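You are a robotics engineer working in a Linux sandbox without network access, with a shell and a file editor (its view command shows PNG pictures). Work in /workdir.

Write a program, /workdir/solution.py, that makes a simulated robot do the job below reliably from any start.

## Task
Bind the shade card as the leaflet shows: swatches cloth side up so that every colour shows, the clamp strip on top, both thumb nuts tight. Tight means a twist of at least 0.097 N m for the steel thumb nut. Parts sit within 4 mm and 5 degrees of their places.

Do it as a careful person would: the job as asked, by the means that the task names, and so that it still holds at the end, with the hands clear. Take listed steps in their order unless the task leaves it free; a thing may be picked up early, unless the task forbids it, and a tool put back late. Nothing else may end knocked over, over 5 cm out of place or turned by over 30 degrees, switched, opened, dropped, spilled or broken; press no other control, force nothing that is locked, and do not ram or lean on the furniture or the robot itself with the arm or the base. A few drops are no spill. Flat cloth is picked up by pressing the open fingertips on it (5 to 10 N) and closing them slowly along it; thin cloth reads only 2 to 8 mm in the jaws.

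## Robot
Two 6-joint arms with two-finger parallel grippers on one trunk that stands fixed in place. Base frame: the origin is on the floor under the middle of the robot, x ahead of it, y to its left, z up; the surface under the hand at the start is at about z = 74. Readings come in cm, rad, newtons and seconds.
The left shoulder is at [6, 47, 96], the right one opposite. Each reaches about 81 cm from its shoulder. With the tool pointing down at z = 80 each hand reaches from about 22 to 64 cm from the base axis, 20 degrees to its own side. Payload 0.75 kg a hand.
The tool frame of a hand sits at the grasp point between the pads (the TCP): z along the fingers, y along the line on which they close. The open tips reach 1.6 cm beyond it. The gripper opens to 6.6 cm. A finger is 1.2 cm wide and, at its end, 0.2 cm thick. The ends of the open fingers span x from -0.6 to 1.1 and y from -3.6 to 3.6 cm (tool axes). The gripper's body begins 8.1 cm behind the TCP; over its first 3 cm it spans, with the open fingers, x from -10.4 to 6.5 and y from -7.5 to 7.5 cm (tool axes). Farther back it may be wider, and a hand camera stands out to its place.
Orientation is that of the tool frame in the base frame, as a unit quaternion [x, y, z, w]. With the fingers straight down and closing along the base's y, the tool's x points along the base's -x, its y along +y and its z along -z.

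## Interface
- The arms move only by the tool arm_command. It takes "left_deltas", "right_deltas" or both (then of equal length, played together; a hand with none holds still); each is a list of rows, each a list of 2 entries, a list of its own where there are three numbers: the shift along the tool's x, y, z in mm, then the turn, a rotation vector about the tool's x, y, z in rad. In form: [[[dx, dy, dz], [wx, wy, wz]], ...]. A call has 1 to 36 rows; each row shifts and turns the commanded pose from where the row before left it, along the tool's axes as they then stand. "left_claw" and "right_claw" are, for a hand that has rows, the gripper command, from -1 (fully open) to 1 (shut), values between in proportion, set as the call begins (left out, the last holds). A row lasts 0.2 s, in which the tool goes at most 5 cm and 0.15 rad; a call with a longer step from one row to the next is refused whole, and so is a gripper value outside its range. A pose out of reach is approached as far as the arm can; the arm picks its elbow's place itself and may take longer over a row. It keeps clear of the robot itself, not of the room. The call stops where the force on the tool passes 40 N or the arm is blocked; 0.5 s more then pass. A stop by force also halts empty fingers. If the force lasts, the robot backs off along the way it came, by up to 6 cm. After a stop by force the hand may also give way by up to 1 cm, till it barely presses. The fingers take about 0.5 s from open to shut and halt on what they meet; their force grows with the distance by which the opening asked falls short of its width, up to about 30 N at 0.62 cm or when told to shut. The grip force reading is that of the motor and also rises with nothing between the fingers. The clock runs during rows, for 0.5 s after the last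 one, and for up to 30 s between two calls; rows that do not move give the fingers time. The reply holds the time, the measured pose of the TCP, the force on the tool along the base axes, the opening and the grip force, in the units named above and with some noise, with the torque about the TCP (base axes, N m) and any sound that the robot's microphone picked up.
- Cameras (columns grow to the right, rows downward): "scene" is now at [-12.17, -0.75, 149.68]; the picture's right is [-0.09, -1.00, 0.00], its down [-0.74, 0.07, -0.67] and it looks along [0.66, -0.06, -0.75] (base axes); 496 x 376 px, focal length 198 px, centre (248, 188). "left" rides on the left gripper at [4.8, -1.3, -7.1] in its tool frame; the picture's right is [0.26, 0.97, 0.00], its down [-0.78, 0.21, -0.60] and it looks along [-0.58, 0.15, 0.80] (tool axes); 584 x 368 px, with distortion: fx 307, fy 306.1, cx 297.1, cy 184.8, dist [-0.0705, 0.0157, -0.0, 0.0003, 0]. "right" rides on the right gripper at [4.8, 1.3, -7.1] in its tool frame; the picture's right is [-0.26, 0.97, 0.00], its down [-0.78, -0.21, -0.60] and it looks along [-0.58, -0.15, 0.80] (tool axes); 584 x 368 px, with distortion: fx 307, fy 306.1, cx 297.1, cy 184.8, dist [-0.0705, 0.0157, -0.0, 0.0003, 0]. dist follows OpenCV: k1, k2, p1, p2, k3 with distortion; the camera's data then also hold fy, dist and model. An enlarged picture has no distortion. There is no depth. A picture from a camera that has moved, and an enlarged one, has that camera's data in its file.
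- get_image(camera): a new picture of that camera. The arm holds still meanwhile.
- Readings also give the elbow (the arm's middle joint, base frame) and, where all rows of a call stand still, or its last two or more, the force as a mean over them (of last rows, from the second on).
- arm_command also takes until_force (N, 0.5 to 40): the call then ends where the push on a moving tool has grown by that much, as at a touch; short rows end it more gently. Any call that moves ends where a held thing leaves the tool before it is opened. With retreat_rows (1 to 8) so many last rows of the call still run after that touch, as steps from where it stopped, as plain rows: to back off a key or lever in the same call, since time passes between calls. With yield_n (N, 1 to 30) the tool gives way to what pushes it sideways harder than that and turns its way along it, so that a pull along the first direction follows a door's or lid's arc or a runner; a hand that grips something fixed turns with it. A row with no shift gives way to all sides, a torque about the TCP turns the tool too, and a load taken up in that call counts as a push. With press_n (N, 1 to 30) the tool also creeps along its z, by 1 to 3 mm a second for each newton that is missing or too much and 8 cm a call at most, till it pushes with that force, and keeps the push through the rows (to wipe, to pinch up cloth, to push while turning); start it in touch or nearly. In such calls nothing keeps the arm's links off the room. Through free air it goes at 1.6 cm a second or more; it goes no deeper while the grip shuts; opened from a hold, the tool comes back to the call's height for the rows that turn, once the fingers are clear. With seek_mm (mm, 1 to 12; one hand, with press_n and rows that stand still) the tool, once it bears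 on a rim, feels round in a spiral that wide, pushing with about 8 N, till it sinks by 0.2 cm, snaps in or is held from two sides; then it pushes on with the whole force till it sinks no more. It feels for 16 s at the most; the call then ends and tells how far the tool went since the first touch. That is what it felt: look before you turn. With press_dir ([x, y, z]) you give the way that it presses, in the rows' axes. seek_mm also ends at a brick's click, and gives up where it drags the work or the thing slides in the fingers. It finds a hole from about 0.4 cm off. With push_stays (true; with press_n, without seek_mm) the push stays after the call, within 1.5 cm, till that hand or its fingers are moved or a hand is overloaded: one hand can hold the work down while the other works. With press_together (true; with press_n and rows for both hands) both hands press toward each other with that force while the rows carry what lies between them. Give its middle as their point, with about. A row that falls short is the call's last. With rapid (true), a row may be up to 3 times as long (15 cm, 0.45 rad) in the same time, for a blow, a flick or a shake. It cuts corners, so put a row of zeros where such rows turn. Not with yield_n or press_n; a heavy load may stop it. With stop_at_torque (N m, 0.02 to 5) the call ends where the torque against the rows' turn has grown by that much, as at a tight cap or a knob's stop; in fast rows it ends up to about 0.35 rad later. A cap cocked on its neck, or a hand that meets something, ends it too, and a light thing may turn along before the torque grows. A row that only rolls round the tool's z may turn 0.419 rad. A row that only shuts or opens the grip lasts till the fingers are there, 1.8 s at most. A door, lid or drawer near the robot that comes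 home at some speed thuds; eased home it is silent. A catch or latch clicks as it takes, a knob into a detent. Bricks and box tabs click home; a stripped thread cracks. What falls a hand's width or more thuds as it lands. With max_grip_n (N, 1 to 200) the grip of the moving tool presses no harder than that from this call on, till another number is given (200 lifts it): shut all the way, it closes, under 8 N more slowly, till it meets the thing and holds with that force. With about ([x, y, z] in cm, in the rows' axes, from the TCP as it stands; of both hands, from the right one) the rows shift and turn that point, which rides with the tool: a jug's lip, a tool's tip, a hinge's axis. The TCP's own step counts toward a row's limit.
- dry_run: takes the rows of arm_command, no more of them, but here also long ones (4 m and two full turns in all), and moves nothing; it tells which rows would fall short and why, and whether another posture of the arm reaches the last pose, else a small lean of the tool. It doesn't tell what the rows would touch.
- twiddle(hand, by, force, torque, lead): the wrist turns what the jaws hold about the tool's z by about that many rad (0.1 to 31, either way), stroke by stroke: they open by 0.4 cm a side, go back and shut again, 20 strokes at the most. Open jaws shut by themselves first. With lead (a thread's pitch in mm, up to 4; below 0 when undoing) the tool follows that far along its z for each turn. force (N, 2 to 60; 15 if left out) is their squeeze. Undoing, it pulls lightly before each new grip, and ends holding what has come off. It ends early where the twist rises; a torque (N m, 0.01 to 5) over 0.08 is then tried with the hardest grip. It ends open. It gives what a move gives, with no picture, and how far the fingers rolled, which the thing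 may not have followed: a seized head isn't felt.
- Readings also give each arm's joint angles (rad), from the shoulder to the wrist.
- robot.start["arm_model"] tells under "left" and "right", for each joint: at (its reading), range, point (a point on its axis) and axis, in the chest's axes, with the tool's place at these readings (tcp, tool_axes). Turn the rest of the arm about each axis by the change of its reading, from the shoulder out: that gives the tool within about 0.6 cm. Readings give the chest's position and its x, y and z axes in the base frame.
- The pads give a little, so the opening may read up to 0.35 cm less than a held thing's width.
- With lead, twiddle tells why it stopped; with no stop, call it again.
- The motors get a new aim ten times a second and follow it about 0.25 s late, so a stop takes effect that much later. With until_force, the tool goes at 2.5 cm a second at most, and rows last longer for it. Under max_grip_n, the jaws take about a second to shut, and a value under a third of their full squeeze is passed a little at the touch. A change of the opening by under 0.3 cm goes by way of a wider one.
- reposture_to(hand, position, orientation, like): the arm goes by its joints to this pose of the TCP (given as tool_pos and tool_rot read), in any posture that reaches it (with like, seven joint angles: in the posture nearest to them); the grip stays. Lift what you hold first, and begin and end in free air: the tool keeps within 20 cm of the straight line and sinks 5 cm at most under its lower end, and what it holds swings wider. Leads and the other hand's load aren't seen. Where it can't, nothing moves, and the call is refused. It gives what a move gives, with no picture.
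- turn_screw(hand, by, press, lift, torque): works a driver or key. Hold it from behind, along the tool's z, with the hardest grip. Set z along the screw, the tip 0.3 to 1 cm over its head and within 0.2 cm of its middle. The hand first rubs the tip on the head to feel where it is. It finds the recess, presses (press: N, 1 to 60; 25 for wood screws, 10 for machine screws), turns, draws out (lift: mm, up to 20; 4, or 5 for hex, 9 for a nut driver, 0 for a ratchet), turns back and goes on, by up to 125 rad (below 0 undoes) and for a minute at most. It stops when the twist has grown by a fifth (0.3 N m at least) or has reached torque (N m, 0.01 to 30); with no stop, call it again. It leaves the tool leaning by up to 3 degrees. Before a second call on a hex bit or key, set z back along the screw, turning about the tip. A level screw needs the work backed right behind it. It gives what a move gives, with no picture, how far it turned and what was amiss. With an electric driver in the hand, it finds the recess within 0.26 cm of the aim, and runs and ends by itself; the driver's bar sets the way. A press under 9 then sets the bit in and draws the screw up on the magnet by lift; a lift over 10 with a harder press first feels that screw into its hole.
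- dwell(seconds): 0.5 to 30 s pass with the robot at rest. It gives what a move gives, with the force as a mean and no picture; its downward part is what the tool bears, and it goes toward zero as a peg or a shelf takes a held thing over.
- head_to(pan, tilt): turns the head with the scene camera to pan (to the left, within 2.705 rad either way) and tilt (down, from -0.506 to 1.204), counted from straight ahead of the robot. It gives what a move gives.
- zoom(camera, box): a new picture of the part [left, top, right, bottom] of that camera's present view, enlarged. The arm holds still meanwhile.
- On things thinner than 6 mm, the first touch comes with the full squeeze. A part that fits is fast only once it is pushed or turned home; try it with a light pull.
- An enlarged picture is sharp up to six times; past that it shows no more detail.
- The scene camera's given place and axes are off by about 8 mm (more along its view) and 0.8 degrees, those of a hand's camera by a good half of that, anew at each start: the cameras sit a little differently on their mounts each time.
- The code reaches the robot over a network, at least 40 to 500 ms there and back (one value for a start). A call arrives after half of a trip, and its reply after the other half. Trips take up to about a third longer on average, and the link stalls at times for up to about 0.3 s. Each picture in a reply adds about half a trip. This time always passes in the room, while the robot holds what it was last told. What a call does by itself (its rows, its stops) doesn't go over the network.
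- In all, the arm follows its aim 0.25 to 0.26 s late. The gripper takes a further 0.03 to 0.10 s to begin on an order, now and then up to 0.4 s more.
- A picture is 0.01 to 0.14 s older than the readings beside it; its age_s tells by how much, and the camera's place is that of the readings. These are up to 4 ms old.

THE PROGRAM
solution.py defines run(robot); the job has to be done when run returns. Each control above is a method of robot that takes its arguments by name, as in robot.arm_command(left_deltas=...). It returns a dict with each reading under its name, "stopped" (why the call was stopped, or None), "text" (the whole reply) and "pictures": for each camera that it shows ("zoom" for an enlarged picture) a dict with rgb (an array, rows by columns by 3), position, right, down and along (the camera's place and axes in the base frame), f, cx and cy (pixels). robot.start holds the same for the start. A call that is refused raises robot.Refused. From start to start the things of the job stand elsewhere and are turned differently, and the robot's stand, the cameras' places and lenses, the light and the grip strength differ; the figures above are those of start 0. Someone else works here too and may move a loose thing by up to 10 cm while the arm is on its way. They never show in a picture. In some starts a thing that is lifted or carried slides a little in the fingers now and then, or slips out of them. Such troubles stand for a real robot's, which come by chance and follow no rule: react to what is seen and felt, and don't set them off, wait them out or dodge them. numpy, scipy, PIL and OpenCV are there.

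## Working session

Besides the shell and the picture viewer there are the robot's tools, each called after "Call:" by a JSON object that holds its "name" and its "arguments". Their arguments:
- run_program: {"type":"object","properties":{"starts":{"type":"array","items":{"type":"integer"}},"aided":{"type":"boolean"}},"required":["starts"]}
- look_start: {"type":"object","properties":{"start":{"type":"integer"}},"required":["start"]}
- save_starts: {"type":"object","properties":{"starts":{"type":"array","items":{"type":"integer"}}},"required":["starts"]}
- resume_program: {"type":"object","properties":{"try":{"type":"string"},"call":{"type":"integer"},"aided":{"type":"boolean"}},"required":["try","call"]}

Start 0 reads:
time: 0.0
left_tool_pos: [28.18, 6.95, 104.63]
left_tool_rot: [0.0, 1.0, 0.006, -0.003]
left_force: [0.6, 1.2, 0.3]
left_wrist_torque: [-0.04, -0.03, 0.0]
left_grip_width: 6.6
left_gripper_force: 0.0
left_joint angles: [1.065, 0.361, 0.0, 1.122, 0.0, 1.672, 1.065]
left_elbow: [13.81, 32.89, 122.0]
right_tool_pos: [38.73, -25.11, 102.11]
right_tool_rot: [-0.001, 1.0, -0.003, -0.004]
right_force: [-0.7, -0.8, 0.7]
right_wrist_torque: [0.02, -0.01, -0.01]
right_grip_width: 6.6
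right_gripper_force: 0.1
right_joint angles: [0.59, 0.129, 0.0, 1.539, 0.0, 1.485, 0.588]
right_elbow: [14.1, -41.6, 124.99]
chest position: [0.01, -0.01, 96.0]
chest axes: [[1.0, -0.0002, 0.0], [0.0002, 1.0, 0.0], [0.0, 0.0, 1.0]]
head pan, tilt: [-0.087, 0.841]
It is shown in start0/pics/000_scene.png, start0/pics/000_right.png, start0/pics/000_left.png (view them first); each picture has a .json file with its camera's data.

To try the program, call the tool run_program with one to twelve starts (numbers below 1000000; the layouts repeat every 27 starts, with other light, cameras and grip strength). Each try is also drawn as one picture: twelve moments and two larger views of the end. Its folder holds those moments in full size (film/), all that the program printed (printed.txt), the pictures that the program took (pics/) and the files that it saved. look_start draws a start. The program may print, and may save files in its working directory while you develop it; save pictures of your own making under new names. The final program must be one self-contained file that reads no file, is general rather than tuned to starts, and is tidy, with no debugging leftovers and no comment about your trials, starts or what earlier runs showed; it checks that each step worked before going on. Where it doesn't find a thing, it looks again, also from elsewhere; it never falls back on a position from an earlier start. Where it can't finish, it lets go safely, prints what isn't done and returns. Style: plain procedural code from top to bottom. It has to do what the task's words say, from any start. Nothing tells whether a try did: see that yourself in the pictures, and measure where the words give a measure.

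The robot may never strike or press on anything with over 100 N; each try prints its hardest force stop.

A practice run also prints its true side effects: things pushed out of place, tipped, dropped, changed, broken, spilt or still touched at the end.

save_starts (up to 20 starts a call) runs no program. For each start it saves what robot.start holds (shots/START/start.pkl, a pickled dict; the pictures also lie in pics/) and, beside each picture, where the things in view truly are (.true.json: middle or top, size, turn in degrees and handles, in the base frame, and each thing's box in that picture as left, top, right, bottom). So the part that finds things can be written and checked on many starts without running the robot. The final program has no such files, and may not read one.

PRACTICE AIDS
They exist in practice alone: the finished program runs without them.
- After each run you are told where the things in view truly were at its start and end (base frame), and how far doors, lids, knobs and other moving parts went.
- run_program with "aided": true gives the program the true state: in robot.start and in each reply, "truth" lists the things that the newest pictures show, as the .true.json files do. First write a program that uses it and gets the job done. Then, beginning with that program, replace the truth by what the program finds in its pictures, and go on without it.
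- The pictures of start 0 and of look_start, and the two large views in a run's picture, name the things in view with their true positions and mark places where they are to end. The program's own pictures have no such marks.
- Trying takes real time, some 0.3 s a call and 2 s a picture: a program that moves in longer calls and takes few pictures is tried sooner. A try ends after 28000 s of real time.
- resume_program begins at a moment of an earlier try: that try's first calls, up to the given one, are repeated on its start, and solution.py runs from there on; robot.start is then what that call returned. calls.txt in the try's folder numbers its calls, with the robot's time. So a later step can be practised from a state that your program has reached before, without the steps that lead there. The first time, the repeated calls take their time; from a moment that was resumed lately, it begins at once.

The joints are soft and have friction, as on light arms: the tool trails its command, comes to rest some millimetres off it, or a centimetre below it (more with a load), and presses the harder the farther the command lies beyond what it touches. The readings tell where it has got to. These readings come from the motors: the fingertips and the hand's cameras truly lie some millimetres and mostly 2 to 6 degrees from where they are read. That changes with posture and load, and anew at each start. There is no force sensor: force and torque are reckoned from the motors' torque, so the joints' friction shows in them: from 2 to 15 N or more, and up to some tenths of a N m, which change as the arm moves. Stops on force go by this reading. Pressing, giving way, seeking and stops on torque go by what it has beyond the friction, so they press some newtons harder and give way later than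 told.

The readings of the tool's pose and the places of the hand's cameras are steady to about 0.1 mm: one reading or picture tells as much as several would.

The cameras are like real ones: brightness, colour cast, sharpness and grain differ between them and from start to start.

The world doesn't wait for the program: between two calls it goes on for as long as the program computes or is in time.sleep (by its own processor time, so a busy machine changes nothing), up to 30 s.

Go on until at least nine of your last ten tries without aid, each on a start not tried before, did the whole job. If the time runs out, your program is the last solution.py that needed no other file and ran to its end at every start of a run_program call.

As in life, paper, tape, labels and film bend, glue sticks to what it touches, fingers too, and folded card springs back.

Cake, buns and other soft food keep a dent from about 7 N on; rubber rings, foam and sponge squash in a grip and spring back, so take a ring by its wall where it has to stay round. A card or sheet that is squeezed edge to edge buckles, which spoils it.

```bash
cd /workdir && ls -laR . | head -50 && cat start0/pics/*.json
```

```text
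.:
total 16
drwxr-xr-x  4 agent agent 4096 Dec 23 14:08 .
drwxr-xr-x 22 root  root  4096 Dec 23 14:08 ..
drwxr-xr-x  2 agent agent 4096 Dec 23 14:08 pics
drwxr-xr-x  3 agent agent 4096 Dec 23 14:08 start0

./pics:
total 8
drwxr-xr-x 2 agent agent 4096 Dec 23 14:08 .
drwxr-xr-x 4 agent agent 4096 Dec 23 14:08 ..

./start0:
total 12
drwxr-xr-x 3 agent agent 4096 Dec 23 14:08 .
drwxr-xr-x 4 agent agent 4096 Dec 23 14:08 ..
drwxr-xr-x 2 agent agent 4096 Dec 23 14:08 pics

./start0/pics:
total 916
drwxr-xr-x 2 agent agent   4096 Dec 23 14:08 .
drwxr-xr-x 3 agent agent   4096 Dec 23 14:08 ..
-rw-r--r-- 1 agent agent    268 Jan  1  1970 000_left.json
-rw-r--r-- 1 agent agent 289531 Jan  1  1970 000_left.png
-rw-r--r-- 1 agent agent    274 Jan  1  1970 000_right.json
-rw-r--r-- 1 agent agent 309493 Jan  1  1970 000_right.png
-rw-r--r-- 1 agent agent    197 Jan  1  1970 000_scene.json
-rw-r--r-- 1 agent agent 311609 Jan  1  1970 000_scene.png
{"position": [23.49, 5.51, 111.72], "right": [-0.2546, 0.967, 0.0122], "down": [0.7789, 0.1976, 0.5951], "along": [0.573, 0.161, -0.8035], "f": 307.0, "cx": 297.1, "cy": 184.8, "fy": 306.1, "dist": [-0.0705, 0.0157, -0.0, 0.0003, 0], "model": "radial", "age_s": 0.034}{"position": [34.01, -23.81, 109.26], "right": [0.2559, 0.9667, -0.0084], "down": [0.7799, -0.2014, 0.5927], "along": [0.5713, -0.1581, -0.8054], "f": 307.0, "cx": 297.1, "cy": 184.8, "fy": 306.1, "dist": [-0.0705, 0.0157, -0.0, 0.0003, 0], "model": "radial", "age_s": 0.04}{"position": [-12.17, -0.75, 149.68], "right": [-0.0876, -0.9962, 0.0], "down": [-0.7426, 0.0653, -0.6665], "along": [0.664, -0.0584, -0.7455], "f": 197.8, "cx": 248.0, "cy": 188.0, "age_s": 0.031}
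```

View /workdir/start0/pics/000_scene.png

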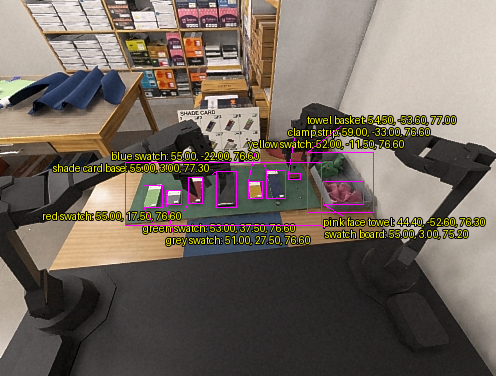

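View /workdir/start0/pics/000_right.png

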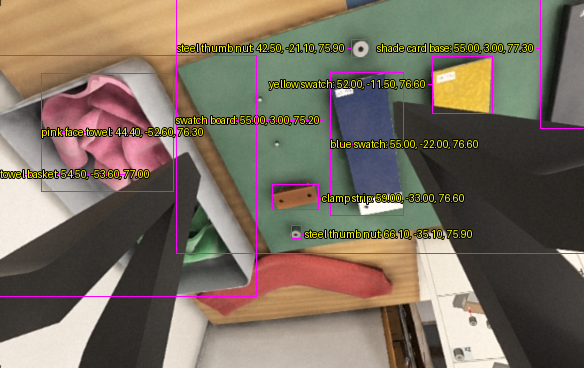

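View /workdir/start0/pics/000_left.png

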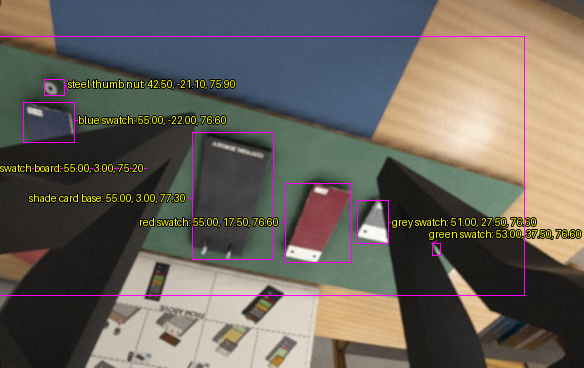

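Call:
{"name": "save_starts", "arguments": {"starts": [0,1,2,3,4,5,6,7,8,9,10,11,12,13,14,15,16,17,18,19]}}

```text
shots/0: start.pkl, pics/000_scene.true.json, pics/000_right.true.json, pics/000_left.true.json
shots/1: start.pkl, pics/000_scene.true.json, pics/000_right.true.json, pics/000_left.true.json
shots/2: start.pkl, pics/000_scene.true.json, pics/000_right.true.json, pics/000_left.true.json
shots/3: start.pkl, pics/000_scene.true.json, pics/000_right.true.json, pics/000_left.true.json
shots/4: start.pkl, pics/000_scene.true.json, pics/000_right.true.json, pics/000_left.true.json
shots/5: start.pkl, pics/000_scene.true.json, pics/000_right.true.json, pics/000_left.true.json
shots/6: start.pkl, pics/000_scene.true.json, pics/000_right.true.json, pics/000_left.true.json
shots/7: start.pkl, pics/000_scene.true.json, pics/000_right.true.json, pics/000_left.true.json
shots/8: start.pkl, pics/000_scene.true.json, pics/000_right.true.json, pics/000_left.true.json
shots/9: start.pkl, pics/000_scene.true.json, pics/000_right.true.json, pics/000_left.true.json
shots/10: start.pkl, pics/000_scene.true.json, pics/000_right.true.json, pics/000_left.true.json
shots/11: start.pkl, pics/000_scene.true.json, pics/000_right.true.json, pics/000_left.true.json
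shots/12: start.pkl, pics/000_scene.true.json, pics/000_right.true.json, pics/000_left.true.json
shots/13: start.pkl, pics/000_scene.true.json, pics/000_right.true.json, pics/000_left.true.json
shots/14: start.pkl, pics/000_scene.true.json, pics/000_right.true.json, pics/000_left.true.json
shots/15: start.pkl, pics/000_scene.true.json, pics/000_right.true.json, pics/000_left.true.json
shots/16: start.pkl, pics/000_scene.true.json, pics/000_right.true.json, pics/000_left.true.json
shots/17: start.pkl, pics/000_scene.true.json, pics/000_right.true.json, pics/000_left.true.json
shots/18: start.pkl, pics/000_scene.true.json, pics/000_right.true.json, pics/000_left.true.json
shots/19: start.pkl, pics/000_scene.true.json, pics/000_right.true.json, pics/000_left.true.json
```

```bash
cd /workdir && ls -R shots | head -40; cat shots/0/pics/*scene.true.json; nproc; free -g; python3 -c "import cv2, numpy, scipy; print(cv2.__version__, numpy.__version__, scipy.__version__)"; pip list 2>/dev/null
```

```text
shots:
0
1
10
11
12
13
14
15
16
17
18
19
2
3
4
5
6
7
8
9

shots/0:
pics
start.pkl

shots/0/pics:
000_left.json
000_left.png
000_left.true.json
000_right.json
000_right.png
000_right.true.json
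000_scene.json
000_scene.png
000_scene.true.json

shots/1:
pics
start.pkl
{"time_s": 0.0, "things": [{"name": "shade card base", "centre": [55.0, 3.0, 77.3], "size": [9.0, 22.6, 4.3], "yaw": -90.0, "tilt": 0, "foot_top_z": [75.2, 79.5], "box": [216, 171, 236, 207]}, {"name": "blue swatch", "centre": [55.0, -22.0, 76.6], "size": [5.8, 19.0, 0.3], "yaw": -90.0, "tilt": 0, "foot_top_z": [76.4, 76.7], "box": [266, 170, 285, 198]}, {"name": "red swatch", "centre": [55.0, 17.5, 76.6], "size": [5.8, 16.2, 0.3], "yaw": -90.0, "tilt": 0, "foot_top_z": [76.4, 76.7], "box": [188, 177, 202, 203]}, {"name": "green swatch", "centre": [53.0, 37.5, 76.6], "size": [5.8, 13.4, 0.3], "yaw": -90.0, "tilt": 0, "foot_top_z": [76.4, 76.7], "box": [143, 185, 162, 207]}, {"name": "yellow swatch", "centre": [52.0, -11.5, 76.6], "size": [5.8, 10.6, 0.3], "yaw": -90.0, "tilt": 0, "foot_top_z": [76.4, 76.7], "box": [248, 181, 262, 198]}, {"name": "grey swatch", "centre": [51.0, 27.5, 76.6], "size": [5.8, 7.8, 0.3], "yaw": -90.0, "tilt": 0, "foot_top_z": [76.4, 76.7], "box": [166, 190, 181, 204]}, {"name": "clamp strip", "centre": [59.0, -33.0, 76.6], "size": [5.8, 2.8, 0.5], "yaw": -90.0, "tilt": 0, "foot_top_z": [76.4, 76.9], "box": [288, 173, 300, 179]}, {"name": "steel thumb nut", "centre": [66.1, -35.1, 75.9], "size": [1.5, 1.5, 1.4], "yaw": 132.0, "tilt": 0, "foot_top_z": [75.2, 76.6]}, {"name": "steel thumb nut", "centre": [42.5, -21.1, 75.9], "size": [1.5, 1.5, 1.4], "yaw": -129.0, "tilt": 0, "foot_top_z": [75.2, 76.6]}, {"name": "pink face towel", "centre": [44.4, -52.6, 76.3], "corners": [[50.3, -60.6, 74.7], [51.8, -46.1, 76.8], [36.8, -45.2, 81.9], [38.4, -59.9, 76.0]], "top_z": 81.9, "own_corners": [[52.6, -52.9, 75.7], [50.3, -60.6, 74.7], [46.8, -62.8, 75.8], [36.8, -45.2, 81.9]], "lies_open":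 0.38, "box": [323, 181, 363, 204]}, {"name": "swatch board", "centre": [55.0, 3.0, 75.2], "size": [88.0, 32.0, 2.4], "yaw": -90.0, "tilt": 0, "foot_top_z": [74.0, 76.4], "box": [125, 162, 321, 225]}, {"name": "towel basket", "centre": [54.5, -53.6, 77.0], "size": [19.4, 36.0, 6.0], "yaw": -90.0, "tilt": 0, "foot_top_z": [74.0, 80.0], "box": [307, 152, 373, 212]}]}2
               total        used        free      shared  buff/cache   available
Mem:               3           0           3           0           0           3
Swap:              0           0           0
4.12.0 2.3.5 1.16.1
```

```bash
cd /workdir && cat > tl.py <<'E'
import json,pickle,glob
for s in range(20):
    th={}
    L=[]
    for c in ['scene','left','right']:
        d=json.load(open(f'shots/{s}/pics/000_{c}.true.json'))
        for t in d['things']:
            k=(t['name'],tuple(t['centre']))
            if k not in th:
                th[k]=t
    print('== start',s)
    for k,t in th.items():
        print('  ',t['name'],t['centre'],t.get('size'),t.get('yaw'),t.get('tilt'),t.get('foot_top_z'),{a:b for a,b in t.items() if a not in('name','centre','size','yaw','tilt','foot_top_z','box','corners','own_corners')})
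E
python3 tl.py; python3 -c "
import pickle
d=pickle.load(open('shots/0/start.pkl','rb'))
for k,v in d.items():
    if k!='pictures': print(k,v)
print({k:{a:(b if a!='rgb' else b.shape) for a,b in v.items()} for k,v in d['pictures'].items()})
"
```

```text
== start 0
   shade card base [55.0, 3.0, 77.3] [9.0, 22.6, 4.3] -90.0 0 [75.2, 79.5] {}
   blue swatch [55.0, -22.0, 76.6] [5.8, 19.0, 0.3] -90.0 0 [76.4, 76.7] {}
   red swatch [55.0, 17.5, 76.6] [5.8, 16.2, 0.3] -90.0 0 [76.4, 76.7] {}
   green swatch [53.0, 37.5, 76.6] [5.8, 13.4, 0.3] -90.0 0 [76.4, 76.7] {}
   yellow swatch [52.0, -11.5, 76.6] [5.8, 10.6, 0.3] -90.0 0 [76.4, 76.7] {}
   grey swatch [51.0, 27.5, 76.6] [5.8, 7.8, 0.3] -90.0 0 [76.4, 76.7] {}
   clamp strip [59.0, -33.0, 76.6] [5.8, 2.8, 0.5] -90.0 0 [76.4, 76.9] {}
   steel thumb nut [66.1, -35.1, 75.9] [1.5, 1.5, 1.4] 132.0 0 [75.2, 76.6] {}
   steel thumb nut [42.5, -21.1, 75.9] [1.5, 1.5, 1.4] -129.0 0 [75.2, 76.6] {}
   pink face towel [44.4, -52.6, 76.3] None None None None {'top_z': 81.9, 'lies_open': 0.38}
   swatch board [55.0, 3.0, 75.2] [88.0, 32.0, 2.4] -90.0 0 [74.0, 76.4] {}
   towel basket [54.5, -53.6, 77.0] [19.4, 36.0, 6.0] -90.0 0 [74.0, 80.0] {}
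== start 1
   shade card base [55.0, 3.0, 77.3] [9.0, 22.6, 4.3] -90.0 0 [75.2, 79.5] {}
   blue swatch [55.0, -22.0, 76.6] [5.8, 19.0, 0.3] -90.0 0 [76.4, 76.7] {}
   red swatch [55.0, 17.5, 76.6] [5.8, 16.2, 0.3] -90.0 0 [76.4, 76.7] {}
   green swatch [53.0, 37.5, 76.6] [5.8, 13.4, 0.3] -90.0 0 [76.4, 76.7] {}
   yellow swatch [52.0, -11.5, 76.6] [5.8, 10.6, 0.3] -90.0 0 [76.4, 76.7] {}
   grey swatch [51.0, 27.5, 76.6] [5.8, 7.8, 0.3] -90.0 0 [76.4, 76.7] {}
   clamp strip [59.0, -33.0, 76.6] [5.8, 2.8, 0.5] -90.0 0 [76.4, 76.9] {}
   steel thumb nut [52.2, -5.9, 75.9] [1.5, 1.5, 1.4] 19.0 0 [75.2, 76.6] {}
   steel thumb nut [47.2, -38.3, 75.9] [1.5, 1.5, 1.4] 151.0 0 [75.2, 76.6] {}
   pink face towel [44.4, -52.6, 76.3] None None None None {'top_z': 81.9, 'lies_open': 0.38}
   towel basket [54.5, -53.6, 77.0] [19.4, 36.0, 6.0] -90.0 0 [74.0, 80.0] {}
   green face towel [63.2, -54.0, 76.9] None None None None {'top_z': 81.2, 'lies_open': 0.29}
   swatch board [55.0, 3.0, 75.2] [88.0, 32.0, 2.4] -90.0 0 [74.0, 76.4] {}
== start 2
   shade card base [57.4, 0.8, 77.3] [9.0, 22.6, 4.3] -83.0 0 [75.2, 79.5] {}
   blue swatch [55.0, -22.0, 76.6] [5.8, 19.0, 0.3] -90.0 0 [76.4, 76.7] {}
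   red swatch [55.0, 17.5, 76.6] [5.8, 16.2, 0.3] -90.0 0 [76.4, 76.7] {}
   green swatch [53.0, 37.5, 76.6] [5.8, 13.4, 0.3] -90.0 0 [76.4, 76.7] {}
   yellow swatch [52.0, -11.5, 76.6] [5.8, 10.6, 0.3] -90.0 0 [76.4, 76.7] {}
   grey swatch [51.0, 27.5, 76.6] [5.8, 7.8, 0.3] -90.0 0 [76.4, 76.7] {}
   clamp strip [59.0, -33.0, 76.6] [5.8, 2.8, 0.5] -90.0 0 [76.4, 76.9] {}
   steel thumb nut [37.5, -35.7, 74.7] [1.5, 1.5, 1.4] 88.0 90 [73.7, 75.7] {}
   steel thumb nut [67.8, -17.4, 75.9] [1.5, 1.5, 1.4] -56.0 0 [75.2, 76.6] {}
   swatch board [55.0, 3.0, 75.2] [88.0, 32.0, 2.4] -90.0 0 [74.0, 76.4] {}
   pink face towel [44.4, -52.6, 76.3] None None None None {'top_z': 81.9, 'lies_open': 0.38}
== start 3
   shade card base [57.4, 2.5, 77.3] [9.0, 22.6, 4.3] -56.0 0 [75.2, 79.5] {}
   blue swatch [54.7, -22.5, 76.6] [5.8, 19.0, 0.3] -90.0 0 [76.4, 76.7] {}
   red swatch [54.6, 17.0, 76.6] [5.8, 16.2, 0.3] -90.0 0 [76.4, 76.7] {}
   green swatch [52.6, 37.0, 76.6] [5.8, 13.4, 0.3] -90.0 0 [76.4, 76.7] {}
   yellow swatch [51.7, -12.0, 76.6] [5.8, 10.6, 0.3] -90.0 0 [76.4, 76.7] {}
   grey swatch [50.6, 27.0, 76.6] [5.8, 7.8, 0.3] -90.0 0 [76.4, 76.7] {}
   clamp strip [58.7, -33.5, 76.6] [5.8, 2.8, 0.5] -90.0 0 [76.4, 76.9] {}
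   steel thumb nut [52.1, -37.4, 75.9] [1.5, 1.5, 1.4] -144.0 0 [75.2, 76.6] {}
   swatch board [54.7, 2.5, 75.2] [88.0, 32.0, 2.4] -90.0 0 [74.0, 76.4] {}
   pink face towel [44.4, -52.6, 76.3] None None None None {'top_z': 81.9, 'lies_open': 0.38}
   towel basket [54.5, -53.6, 77.0] [19.4, 36.0, 6.0] -90.0 0 [74.0, 80.0] {}
   green face towel [63.2, -53.9, 76.9] None None None None {'top_z': 81.2, 'lies_open': 0.29}
== start 4
   shade card base [40.6, 3.5, 77.3] [9.0, 22.6, 4.3] 78.0 0 [75.2, 79.5] {}
   blue swatch [51.0, -19.3, 76.6] [5.8, 19.0, 0.3] -91.0 0 [76.4, 76.7] {}
   red swatch [51.9, 20.2, 76.6] [5.8, 16.2, 0.3] -91.0 0 [76.4, 76.7] {}
   green swatch [50.4, 40.2, 76.6] [5.8, 13.4, 0.3] -91.0 0 [76.4, 76.7] {}
   yellow swatch [48.3, -8.7, 76.6] [5.8, 10.6, 0.3] -91.0 0 [76.4, 76.7] {}
   grey swatch [48.2, 30.3, 76.6] [5.8, 7.8, 0.3] -91.0 0 [76.4, 76.7] {}
   clamp strip [54.8, -30.4, 76.6] [5.8, 2.8, 0.5] -91.0 0 [76.4, 76.9] {}
   steel thumb nut [57.5, -1.2, 75.9] [1.5, 1.5, 1.4] -85.0 0 [75.2, 76.6] {}
   swatch board [51.6, 5.7, 75.2] [88.0, 32.0, 2.4] -91.0 0 [74.0, 76.4] {}
== start 5
   shade card base [50.5, 0.8, 77.3] [9.0, 22.6, 4.3] -106.0 0 [75.2, 79.5] {}
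   blue swatch [53.4, -22.4, 76.6] [5.8, 19.0, 0.3] -90.0 0 [76.4, 76.7] {}
   red swatch [53.5, 17.1, 76.6] [5.8, 16.2, 0.3] -90.0 0 [76.4, 76.7] {}
   green swatch [51.5, 37.1, 76.6] [5.8, 13.4, 0.3] -90.0 0 [76.4, 76.7] {}
   yellow swatch [50.4, -11.9, 76.6] [5.8, 10.6, 0.3] -90.0 0 [76.4, 76.7] {}
   grey swatch [49.5, 27.1, 76.6] [5.8, 7.8, 0.3] -90.0 0 [76.4, 76.7] {}
   clamp strip [57.4, -33.4, 76.6] [5.8, 2.8, 0.5] -90.0 0 [76.4, 76.9] {}
   steel thumb nut [42.0, -10.6, 75.9] [1.5, 1.5, 1.4] -108.0 0 [75.2, 76.6] {}
   steel thumb nut [65.5, -10.9, 75.9] [1.5, 1.5, 1.4] -96.0 0 [75.2, 76.6] {}
   swatch board [53.5, 2.6, 75.2] [88.0, 32.0, 2.4] -90.0 0 [74.0, 76.4] {}
== start 6
   shade card base [32.4, 12.5, 77.0] [9.0, 22.6, 4.3] 10.0 9 [74.0, 80.0] {}
   blue swatch [52.0, -17.6, 76.6] [5.8, 19.0, 0.3] -87.0 0 [76.4, 76.7] {}
   red swatch [50.2, 21.9, 76.6] [5.8, 16.2, 0.3] -87.0 0 [76.4, 76.7] {}
   green swatch [47.4, 41.8, 76.6] [5.8, 13.4, 0.3] -87.0 0 [76.4, 76.7] {}
   yellow swatch [48.5, -7.2, 76.6] [5.8, 10.6, 0.3] -87.0 0 [76.4, 76.7] {}
   grey swatch [45.8, 31.7, 76.6] [5.8, 7.8, 0.3] -87.0 0 [76.4, 76.7] {}
   clamp strip [56.5, -28.4, 76.6] [5.8, 2.8, 0.5] -87.0 0 [76.4, 76.9] {}
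   steel thumb nut [59.1, -37.2, 74.7] [1.5, 1.5, 1.4] 6.0 90 [73.7, 75.7] {}
   steel thumb nut [65.6, -13.5, 75.9] [1.5, 1.5, 1.4] 125.0 0 [75.2, 76.6] {}
   swatch board [50.9, 7.4, 75.2] [88.0, 32.0, 2.4] -87.0 0 [74.0, 76.4] {}
== start 7
   shade card base [43.8, 2.2, 77.3] [9.0, 22.6, 4.3] 73.0 0 [75.2, 79.5] {}
   blue swatch [53.3, -21.7, 76.6] [5.8, 19.0, 0.3] -88.0 0 [76.4, 76.7] {}
   red swatch [52.1, 17.8, 76.6] [5.8, 16.2, 0.3] -88.0 0 [76.4, 76.7] {}
   green swatch [49.5, 37.8, 76.6] [5.8, 13.4, 0.3] -88.0 0 [76.4, 76.7] {}
   yellow swatch [50.0, -11.2, 76.6] [5.8, 10.6, 0.3] -88.0 0 [76.4, 76.7] {}
   grey swatch [47.8, 27.7, 76.6] [5.8, 7.8, 0.3] -88.0 0 [76.4, 76.7] {}
   clamp strip [57.6, -32.5, 76.6] [5.8, 2.8, 0.5] -88.0 0 [76.4, 76.9] {}
   steel thumb nut [54.6, -27.5, 75.9] [1.5, 1.5, 1.4] 19.0 0 [75.2, 76.6] {}
   swatch board [52.5, 3.3, 75.2] [88.0, 32.0, 2.4] -88.0 0 [74.0, 76.4] {}
   pink face towel [44.4, -52.6, 76.3] None None None None {'top_z': 81.9, 'lies_open': 0.38}
   towel basket [54.5, -53.6, 77.0] [19.4, 36.0, 6.0] -90.0 0 [74.0, 80.0] {}
   green face towel [63.2, -53.9, 76.9] None None None None {'top_z': 81.2, 'lies_open': 0.29}
== start 8
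   shade card base [57.2, 3.8, 77.3] [9.0, 22.6, 4.3] 87.0 0 [75.2, 79.5] {}
   blue swatch [50.3, -22.5, 76.6] [5.8, 19.0, 0.3] -94.0 0 [76.4, 76.7] {}
   red swatch [52.9, 16.9, 76.6] [5.8, 16.2, 0.3] -94.0 0 [76.4, 76.7] {}
   green swatch [52.2, 37.0, 76.6] [5.8, 13.4, 0.3] -94.0 0 [76.4, 76.7] {}
   yellow swatch [48.0, -11.8, 76.6] [5.8, 10.6, 0.3] -94.0 0 [76.4, 76.7] {}
   grey swatch [49.5, 27.1, 76.6] [5.8, 7.8, 0.3] -94.0 0 [76.4, 76.7] {}
   clamp strip [53.5, -33.8, 76.6] [5.8, 2.8, 0.5] -94.0 0 [76.4, 76.9] {}
   steel thumb nut [38.6, -6.5, 75.9] [1.5, 1.5, 1.4] 116.0 0 [75.2, 76.6] {}
   steel thumb nut [59.7, -30.6, 75.9] [1.5, 1.5, 1.4] 74.0 0 [75.2, 76.6] {}
   swatch board [51.9, 2.4, 75.2] [88.0, 32.0, 2.4] -94.0 0 [74.0, 76.4] {}
   pink face towel [44.4, -57.6, 76.3] None None None None {'top_z': 81.9, 'lies_open': 0.38}
== start 9
   shade card base [38.2, -2.2, 77.3] [9.0, 22.6, 4.3] -103.0 5 [74.0, 80.5] {}
   blue swatch [54.9, -25.2, 76.6] [5.8, 19.0, 0.3] -89.0 0 [76.4, 76.7] {}
   red swatch [54.5, 14.3, 76.6] [5.8, 16.2, 0.3] -89.0 0 [76.4, 76.7] {}
   green swatch [52.3, 34.3, 76.6] [5.8, 13.4, 0.3] -89.0 0 [76.4, 76.7] {}
   yellow swatch [51.8, -14.7, 76.6] [5.8, 10.6, 0.3] -89.0 0 [76.4, 76.7] {}
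   grey swatch [50.4, 24.2, 76.6] [5.8, 7.8, 0.3] -89.0 0 [76.4, 76.7] {}
   clamp strip [59.0, -36.2, 76.6] [5.8, 2.8, 0.5] -89.0 0 [76.4, 76.9] {}
   steel thumb nut [39.4, -13.8, 75.9] [1.5, 1.5, 1.4] 180.0 0 [75.2, 76.6] {}
   steel thumb nut [43.3, -31.2, 75.9] [1.5, 1.5, 1.4] -117.0 0 [75.2, 76.6] {}
   swatch board [54.6, -0.2, 75.2] [88.0, 32.0, 2.4] -89.0 0 [74.0, 76.4] {}
   pink face towel [44.4, -57.6, 76.3] None None None None {'top_z': 81.9, 'lies_open': 0.38}
== start 10
   shade card base [37.4, 1.0, 77.2] [9.0, 22.6, 4.3] 96.0 5 [74.0, 80.4] {}
   blue swatch [55.0, -22.0, 76.6] [5.8, 19.0, 0.3] -90.0 0 [76.4, 76.7] {}
   red swatch [55.0, 17.5, 76.6] [5.8, 16.2, 0.3] -90.0 0 [76.4, 76.7] {}
   green swatch [53.0, 37.5, 76.6] [5.8, 13.4, 0.3] -90.0 0 [76.4, 76.7] {}
   yellow swatch [52.0, -11.5, 76.6] [5.8, 10.6, 0.3] -90.0 0 [76.4, 76.7] {}
   grey swatch [51.0, 27.5, 76.6] [5.8, 7.8, 0.3] -90.0 0 [76.4, 76.7] {}
   clamp strip [59.0, -33.0, 76.6] [5.8, 2.8, 0.5] -90.0 0 [76.4, 76.9] {}
   steel thumb nut [61.4, -40.4, 75.9] [1.5, 1.5, 1.4] -163.0 0 [75.2, 76.6] {}
   steel thumb nut [37.2, -31.3, 74.7] [1.5, 1.5, 1.4] -89.0 90 [73.7, 75.7] {}
   swatch board [55.0, 3.0, 75.2] [88.0, 32.0, 2.4] -90.0 0 [74.0, 76.4] {}
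   pink face towel [44.4, -52.6, 76.3] None None None None {'top_z': 81.9, 'lies_open': 0.38}
== start 11
   shade card base [46.4, 3.1, 77.3] [9.0, 22.6, 4.3] -91.0 0 [75.2, 79.5] {}
   blue swatch [54.2, -21.2, 76.6] [5.8, 19.0, 0.3] -90.0 0 [76.4, 76.7] {}
   red swatch [54.0, 18.3, 76.6] [5.8, 16.2, 0.3] -90.0 0 [76.4, 76.7] {}
   green swatch [51.9, 38.3, 76.6] [5.8, 13.4, 0.3] -90.0 0 [76.4, 76.7] {}
   yellow swatch [51.1, -10.7, 76.6] [5.8, 10.6, 0.3] -90.0 0 [76.4, 76.7] {}
   grey swatch [50.0, 28.3, 76.6] [5.8, 7.8, 0.3] -90.0 0 [76.4, 76.7] {}
   clamp strip [58.2, -32.2, 76.6] [5.8, 2.8, 0.5] -90.0 0 [76.4, 76.9] {}
   steel thumb nut [55.2, -26.2, 75.9] [1.5, 1.5, 1.4] 170.0 0 [75.2, 76.6] {}
   steel thumb nut [67.6, -31.7, 75.9] [1.5, 1.5, 1.4] 57.0 0 [75.2, 76.6] {}
   swatch board [54.1, 3.8, 75.2] [88.0, 32.0, 2.4] -90.0 0 [74.0, 76.4] {}
   pink face towel [44.4, -52.6, 76.3] None None None None {'top_z': 81.9, 'lies_open': 0.38}
== start 12
   shade card base [41.6, 7.5, 77.3] [9.0, 22.6, 4.3] 110.0 0 [75.2, 79.5] {}
   blue swatch [53.9, -18.7, 76.6] [5.8, 19.0, 0.3] -90.0 0 [76.4, 76.7] {}
   red swatch [53.9, 20.8, 76.6] [5.8, 16.2, 0.3] -90.0 0 [76.4, 76.7] {}
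   green swatch [51.9, 40.8, 76.6] [5.8, 13.4, 0.3] -90.0 0 [76.4, 76.7] {}
   yellow swatch [50.9, -8.2, 76.6] [5.8, 10.6, 0.3] -90.0 0 [76.4, 76.7] {}
   grey swatch [49.9, 30.8, 76.6] [5.8, 7.8, 0.3] -90.0 0 [76.4, 76.7] {}
   clamp strip [57.8, -29.7, 76.6] [5.8, 2.8, 0.5] -90.0 0 [76.4, 76.9] {}
   steel thumb nut [42.2, -5.0, 75.9] [1.5, 1.5, 1.4] 27.0 0 [75.2, 76.6] {}
   steel thumb nut [38.1, -11.7, 75.9] [1.5, 1.5, 1.4] 71.0 0 [75.2, 76.6] {}
   swatch board [53.9, 6.3, 75.2] [88.0, 32.0, 2.4] -90.0 0 [74.0, 76.4] {}
   pink face towel [44.4, -52.6, 76.3] None None None None {'top_z': 81.9, 'lies_open': 0.38}
== start 13
   shade card base [33.6, -4.4, 76.9] [9.0, 22.6, 4.3] 12.0 6 [74.0, 79.8] {}
   blue swatch [53.3, -19.1, 76.6] [5.8, 19.0, 0.3] -91.0 0 [76.4, 76.7] {}
   red swatch [54.1, 20.4, 76.6] [5.8, 16.2, 0.3] -91.0 0 [76.4, 76.7] {}
   green swatch [52.5, 40.4, 76.6] [5.8, 13.4, 0.3] -91.0 0 [76.4, 76.7] {}
   yellow swatch [50.5, -8.5, 76.6] [5.8, 10.6, 0.3] -91.0 0 [76.4, 76.7] {}
   grey swatch [50.3, 30.5, 76.6] [5.8, 7.8, 0.3] -91.0 0 [76.4, 76.7] {}
   clamp strip [57.1, -30.2, 76.6] [5.8, 2.8, 0.5] -91.0 0 [76.4, 76.9] {}
   steel thumb nut [59.0, -10.7, 75.9] [1.5, 1.5, 1.4] -96.0 0 [75.2, 76.6] {}
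   steel thumb nut [61.1, -36.8, 75.9] [1.5, 1.5, 1.4] 48.0 0 [75.2, 76.6] {}
   pink face towel [44.4, -52.6, 76.3] None None None None {'top_z': 81.9, 'lies_open': 0.38}
   swatch board [53.8, 5.9, 75.2] [88.0, 32.0, 2.4] -91.0 0 [74.0, 76.4] {}
   towel basket [54.5, -53.6, 77.0] [19.4, 36.0, 6.0] -90.0 0 [74.0, 80.0] {}
   green face towel [63.2, -53.9, 76.9] None None None None {'top_z': 81.2, 'lies_open': 0.29}
== start 14
   shade card base [46.2, 2.7, 77.3] [9.0, 22.6, 4.3] -92.0 0 [75.2, 79.5] {}
   blue swatch [55.0, -22.0, 76.6] [5.8, 19.0, 0.3] -90.0 0 [76.4, 76.7] {}
   red swatch [55.0, 17.5, 76.6] [5.8, 16.2, 0.3] -90.0 0 [76.4, 76.7] {}
   green swatch [53.0, 37.5, 76.6] [5.8, 13.4, 0.3] -90.0 0 [76.4, 76.7] {}
   yellow swatch [52.0, -11.5, 76.6] [5.8, 10.6, 0.3] -90.0 0 [76.4, 76.7] {}
   grey swatch [51.0, 27.5, 76.6] [5.8, 7.8, 0.3] -90.0 0 [76.4, 76.7] {}
   clamp strip [59.0, -33.0, 76.6] [5.8, 2.8, 0.5] -90.0 0 [76.4, 76.9] {}
   steel thumb nut [59.5, -28.0, 75.9] [1.5, 1.5, 1.4] -99.0 0 [75.2, 76.6] {}
   steel thumb nut [58.2, -5.1, 75.9] [1.5, 1.5, 1.4] -4.0 0 [75.2, 76.6] {}
   swatch board [55.0, 3.0, 75.2] [88.0, 32.0, 2.4] -90.0 0 [74.0, 76.4] {}
== start 15
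   shade card base [55.0, 3.0, 77.3] [9.0, 22.6, 4.3] -90.0 0 [75.2, 79.5] {}
   blue swatch [55.0, -22.0, 76.6] [5.8, 19.0, 0.3] -90.0 0 [76.4, 76.7] {}
   red swatch [55.0, 17.5, 76.6] [5.8, 16.2, 0.3] -90.0 0 [76.4, 76.7] {}
   green swatch [53.0, 37.5, 76.6] [5.8, 13.4, 0.3] -90.0 0 [76.4, 76.7] {}
   yellow swatch [52.0, -11.5, 76.6] [5.8, 10.6, 0.3] -90.0 0 [76.4, 76.7] {}
   grey swatch [51.0, 27.5, 76.6] [5.8, 7.8, 0.3] -90.0 0 [76.4, 76.7] {}
   clamp strip [59.0, -33.0, 76.6] [5.8, 2.8, 0.5] -90.0 0 [76.4, 76.9] {}
   steel thumb nut [41.1, -26.0, 75.9] [1.5, 1.5, 1.4] -168.0 0 [75.2, 76.6] {}
   steel thumb nut [58.6, -5.2, 75.9] [1.5, 1.5, 1.4] 131.0 0 [75.2, 76.6] {}
   swatch board [55.0, 3.0, 75.2] [88.0, 32.0, 2.4] -90.0 0 [74.0, 76.4] {}
== start 16
   shade card base [51.6, 8.1, 77.3] [9.0, 22.6, 4.3] -93.0 0 [75.2, 79.5] {}
   blue swatch [54.0, -19.9, 76.6] [5.8, 19.0, 0.3] -89.0 0 [76.4, 76.7] {}
   red swatch [53.1, 19.6, 76.6] [5.8, 16.2, 0.3] -89.0 0 [76.4, 76.7] {}
   green swatch [50.7, 39.5, 76.6] [5.8, 13.4, 0.3] -89.0 0 [76.4, 76.7] {}
   yellow swatch [50.8, -9.5, 76.6] [5.8, 10.6, 0.3] -89.0 0 [76.4, 76.7] {}
   grey swatch [48.9, 29.5, 76.6] [5.8, 7.8, 0.3] -89.0 0 [76.4, 76.7] {}
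   clamp strip [58.3, -30.8, 76.6] [5.8, 2.8, 0.5] -89.0 0 [76.4, 76.9] {}
   steel thumb nut [42.1, -38.3, 75.9] [1.5, 1.5, 1.4] -127.0 0 [75.2, 76.6] {}
   swatch board [53.5, 5.1, 75.2] [88.0, 32.0, 2.4] -89.0 0 [74.0, 76.4] {}
   pink face towel [44.4, -52.6, 76.3] None None None None {'top_z': 81.9, 'lies_open': 0.38}
   towel basket [54.5, -53.6, 77.0] [19.4, 36.0, 6.0] -90.0 0 [74.0, 80.0] {}
== start 17
   shade card base [44.7, 2.5, 77.3] [9.0, 22.6, 4.3] 96.0 0 [75.2, 79.5] {}
   blue swatch [51.5, -21.2, 76.6] [5.8, 19.0, 0.3] -91.0 0 [76.4, 76.7] {}
   red swatch [52.0, 18.3, 76.6] [5.8, 16.2, 0.3] -91.0 0 [76.4, 76.7] {}
   green swatch [50.3, 38.3, 76.6] [5.8, 13.4, 0.3] -91.0 0 [76.4, 76.7] {}
   yellow swatch [48.7, -10.6, 76.6] [5.8, 10.6, 0.3] -91.0 0 [76.4, 76.7] {}
   grey swatch [48.2, 28.4, 76.6] [5.8, 7.8, 0.3] -91.0 0 [76.4, 76.7] {}
   clamp strip [55.4, -32.2, 76.6] [5.8, 2.8, 0.5] -91.0 0 [76.4, 76.9] {}
   steel thumb nut [49.1, -38.1, 75.9] [1.5, 1.5, 1.4] -29.0 0 [75.2, 76.6] {}
   steel thumb nut [57.8, -10.1, 75.9] [1.5, 1.5, 1.4] 20.0 0 [75.2, 76.6] {}
   pink face towel [44.4, -52.6, 76.3] None None None None {'top_z': 81.9, 'lies_open': 0.38}
   swatch board [51.9, 3.8, 75.2] [88.0, 32.0, 2.4] -91.0 0 [74.0, 76.4] {}
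   towel basket [54.5, -53.6, 77.0] [19.4, 36.0, 6.0] -90.0 0 [74.0, 80.0] {}
== start 18
   shade card base [57.1, -3.0, 77.3] [9.0, 22.6, 4.3] 100.0 0 [75.2, 79.5] {}
   blue swatch [53.8, -26.8, 76.6] [5.8, 19.0, 0.3] -90.0 0 [76.4, 76.7] {}
   red swatch [53.9, 12.7, 76.6] [5.8, 16.2, 0.3] -90.0 0 [76.4, 76.7] {}
   green swatch [51.9, 32.8, 76.6] [5.8, 13.4, 0.3] -90.0 0 [76.4, 76.7] {}
   yellow swatch [50.8, -16.2, 76.6] [5.8, 10.6, 0.3] -90.0 0 [76.4, 76.7] {}
   grey swatch [49.9, 22.8, 76.6] [5.8, 7.8, 0.3] -90.0 0 [76.4, 76.7] {}
   clamp strip [57.8, -37.8, 76.6] [5.8, 2.8, 0.5] -90.0 0 [76.4, 76.9] {}
   steel thumb nut [64.8, -39.8, 75.9] [1.5, 1.5, 1.4] 65.0 0 [75.2, 76.6] {}
   steel thumb nut [38.5, -20.3, 75.9] [1.5, 1.5, 1.4] -153.0 0 [75.2, 76.6] {}
   pink face towel [44.4, -57.6, 76.3] None None None None {'top_z': 81.9, 'lies_open': 0.38}
   towel basket [54.5, -58.6, 77.0] [19.4, 36.0, 6.0] -90.0 0 [74.0, 80.0] {}
   swatch board [53.8, -1.8, 75.2] [88.0, 32.0, 2.4] -90.0 0 [74.0, 76.4] {}
   green face towel [63.2, -58.9, 76.9] None None None None {'top_z': 81.2, 'lies_open': 0.29}
== start 19
   shade card base [37.2, 13.3, 77.1] [9.0, 22.6, 4.3] 170.0 9 [74.0, 80.3] {}
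   blue swatch [54.2, -19.3, 76.6] [5.8, 19.0, 0.3] -90.0 0 [76.4, 76.7] {}
   red swatch [54.4, 20.2, 76.6] [5.8, 16.2, 0.3] -90.0 0 [76.4, 76.7] {}
   green swatch [52.4, 40.2, 76.6] [5.8, 13.4, 0.3] -90.0 0 [76.4, 76.7] {}
   yellow swatch [51.3, -8.8, 76.6] [5.8, 10.6, 0.3] -90.0 0 [76.4, 76.7] {}
   grey swatch [50.4, 30.2, 76.6] [5.8, 7.8, 0.3] -90.0 0 [76.4, 76.7] {}
   clamp strip [58.2, -30.3, 76.6] [5.8, 2.8, 0.5] -90.0 0 [76.4, 76.9] {}
   steel thumb nut [65.7, -35.9, 75.9] [1.5, 1.5, 1.4] -178.0 0 [75.2, 76.6] {}
   steel thumb nut [47.0, -26.2, 75.9] [1.5, 1.5, 1.4] 178.0 0 [75.2, 76.6] {}
   swatch board [54.3, 5.7, 75.2] [88.0, 32.0, 2.4] -90.0 0 [74.0, 76.4] {}
stopped None
text time: 0.0
left_tool_pos: [28.18, 6.95, 104.63]
left_tool_rot: [0.0, 1.0, 0.006, -0.003]
left_force: [0.6, 1.2, 0.3]
left_wrist_torque: [-0.04, -0.03, 0.0]
left_grip_width: 6.6
left_gripper_force: 0.0
left_joint angles: [1.065, 0.361, 0.0, 1.122, 0.0, 1.672, 1.065]
left_elbow: [13.81, 32.89, 122.0]
right_tool_pos: [38.73, -25.11, 102.11]
right_tool_rot: [-0.001, 1.0, -0.003, -0.004]
right_force: [-0.7, -0.8, 0.7]
right_wrist_torque: [0.02, -0.01, -0.01]
right_grip_width: 6.6
right_gripper_force: 0.1
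right_joint angles: [0.59, 0.129, 0.0, 1.539, 0.0, 1.485, 0.588]
right_elbow: [14.1, -41.6, 124.99]
chest position: [0.01, -0.01, 96.0]
chest axes: [[1.0, -0.0002, 0.0], [0.0002, 1.0, 0.0], [0.0, 0.0, 1.0]]
head pan, tilt: [-0.087, 0.841]
time 0.0
left_tool_pos [28.18, 6.95, 104.63]
left_tool_rot [0.0, 1.0, 0.006, -0.003]
left_force [0.6, 1.2, 0.3]
left_wrist_torque [-0.04, -0.03, 0.0]
left_grip_width 6.6
left_gripper_force 0.0
left_joint angles [1.065, 0.361, 0.0, 1.122, 0.0, 1.672, 1.065]
left_elbow [13.81, 32.89, 122.0]
right_tool_pos [38.73, -25.11, 102.11]
right_tool_rot [-0.001, 1.0, -0.003, -0.004]
right_force [-0.7, -0.8, 0.7]
right_wrist_torque [0.02, -0.01, -0.01]
right_grip_width 6.6
right_gripper_force 0.1
right_joint angles [0.59, 0.129, 0.0, 1.539, 0.0, 1.485, 0.588]
right_elbow [14.1, -41.6, 124.99]
chest position [0.01, -0.01, 96.0]
chest axes [[1.0, -0.0002, 0.0], [0.0002, 1.0, 0.0], [0.0, 0.0, 1.0]]
head pan, tilt [-0.087, 0.841]
arm_model {'left': {'at': [1.06535, 0.36041, 0.00017, 1.1226, 0.00035, 1.6722, 1.06395], 'range': [[-3.05433, 3.05433], [-1.81514, 1.22173], [0.0, 0.0], [0.03491, 3.10669], [-3.05433, 3.05433], [-1.8326, 2.19911], [-3.05433, 3.05433]], 'point': [[6.0, 47.0, -4.8], [6.0, 47.0, 0.0], [6.0, 47.0, 0.0], [13.82, 32.87, 25.97], [23.47, 15.44, 27.72], [28.29, 6.72, 28.6], [28.22, 6.84, 18.12]], 'axis': [[0.0, 0.0, -1.0], [0.8749, 0.4842, 0.0], [0.0, 0.0, 0.0], [0.8749, 0.4842, 0.0], [-0.4824, 0.8716, -0.0875], [0.8749, 0.4842, -0.0003], [0.0069, -0.0119, 0.9999]], 'slides': [False, False, False, False, False, False, False], 'tcp': [28.16, 6.96, 8.63], 'tool_axes': [[-1.0, 0.0006, 0.0061], [0.0006, 0.9999, 0.0119], [-0.0061, 0.0119, -0.9999]]}, 'right': {'at': [0.58957, 0.12881, 0.0, 1.53886, -0.00035, 1.4851, 0.58748], 'range': [[-3.05433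, 3.05433], [-1.81514, 1.22173], [0.0, 0.0], [0.03491, 3.10669], [-3.05433, 3.05433], [-1.8326, 2.19911], [-3.05433, 3.05433]], 'point': [[6.0, -47.0, -4.8], [6.0, -47.0, 0.0], [6.0, -47.0, 0.0], [14.11, -41.57, 28.99], [30.66, -30.51, 27.05], [38.93, -24.97, 26.09], [38.84, -25.04, 15.61]], 'axis': [[0.0, 0.0, 1.0], [-0.556, 0.8312, 0.0], [0.0, 0.0, 0.0], [-0.556, 0.8312, 0.0], [0.8273, 0.5533, -0.0966], [-0.556, 0.8312, -0.0003], [-0.009, -0.0064, -0.9999]], 'slides': [False, False, False, False, False, False, False], 'tcp': [38.76, -25.1, 6.11], 'tool_axes': [[-1.0, -0.0012, 0.0082], [-0.0012, 1.0, -0.0064], [-0.0082, -0.0064, -0.9999]]}}
{'scene': {'position': array([-12.17,  -0.75, 149.68]), 'right': array([-0.0876, -0.9962,  0.    ]), 'down': array([-0.7426,  0.0653, -0.6665]), 'along': array([ 0.664 , -0.0584, -0.7455]), 'f': 197.8, 'cx': 248.0, 'cy': 188.0, 'age_s': 0.031, 'rgb': (376, 496, 3)}, 'right': {'position': array([ 34.01, -23.81, 109.26]), 'right': array([ 0.2559,  0.9667, -0.0084]), 'down': array([ 0.7799, -0.2014,  0.5927]), 'along': array([ 0.5713, -0.1581, -0.8054]), 'f': 307.0, 'cx': 297.1, 'cy': 184.8, 'fy': 306.1, 'dist': array([-0.0705,  0.0157, -0.    ,  0.0003,  0.    ]), 'model': 'radial', 'age_s': 0.04, 'rgb': (368, 584, 3)}, 'left': {'position': array([ 23.49,   5.51, 111.72]), 'right': array([-0.2546,  0.967 ,  0.0122]), 'down': array([0.7789, 0.1976, 0.5951]), 'along': array([ 0.573 ,  0.161 , -0.8035]), 'f': 307.0, 'cx': 297.1, 'cy': 184.8, 'fy': 306.1, 'dist': array([-0.0705,  0.0157, -0.    ,  0.0003,  0.    ]), 'model': 'radial', 'age_s': 0.034, 'rgb': (368, 584, 3)}}
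```

Call:
{"name": "save_starts", "arguments": {"starts": [20,21,22,23,24,25,26]}}

```text
shots/20: start.pkl, pics/000_scene.true.json, pics/000_right.true.json, pics/000_left.true.json
shots/21: start.pkl, pics/000_scene.true.json, pics/000_right.true.json, pics/000_left.true.json
shots/22: start.pkl, pics/000_scene.true.json, pics/000_right.true.json, pics/000_left.true.json
shots/23: start.pkl, pics/000_scene.true.json, pics/000_right.true.json, pics/000_left.true.json
shots/24: start.pkl, pics/000_scene.true.json, pics/000_right.true.json, pics/000_left.true.json
shots/25: start.pkl, pics/000_scene.true.json, pics/000_right.true.json, pics/000_left.true.json
shots/26: start.pkl, pics/000_scene.true.json, pics/000_right.true.json, pics/000_left.true.json
```

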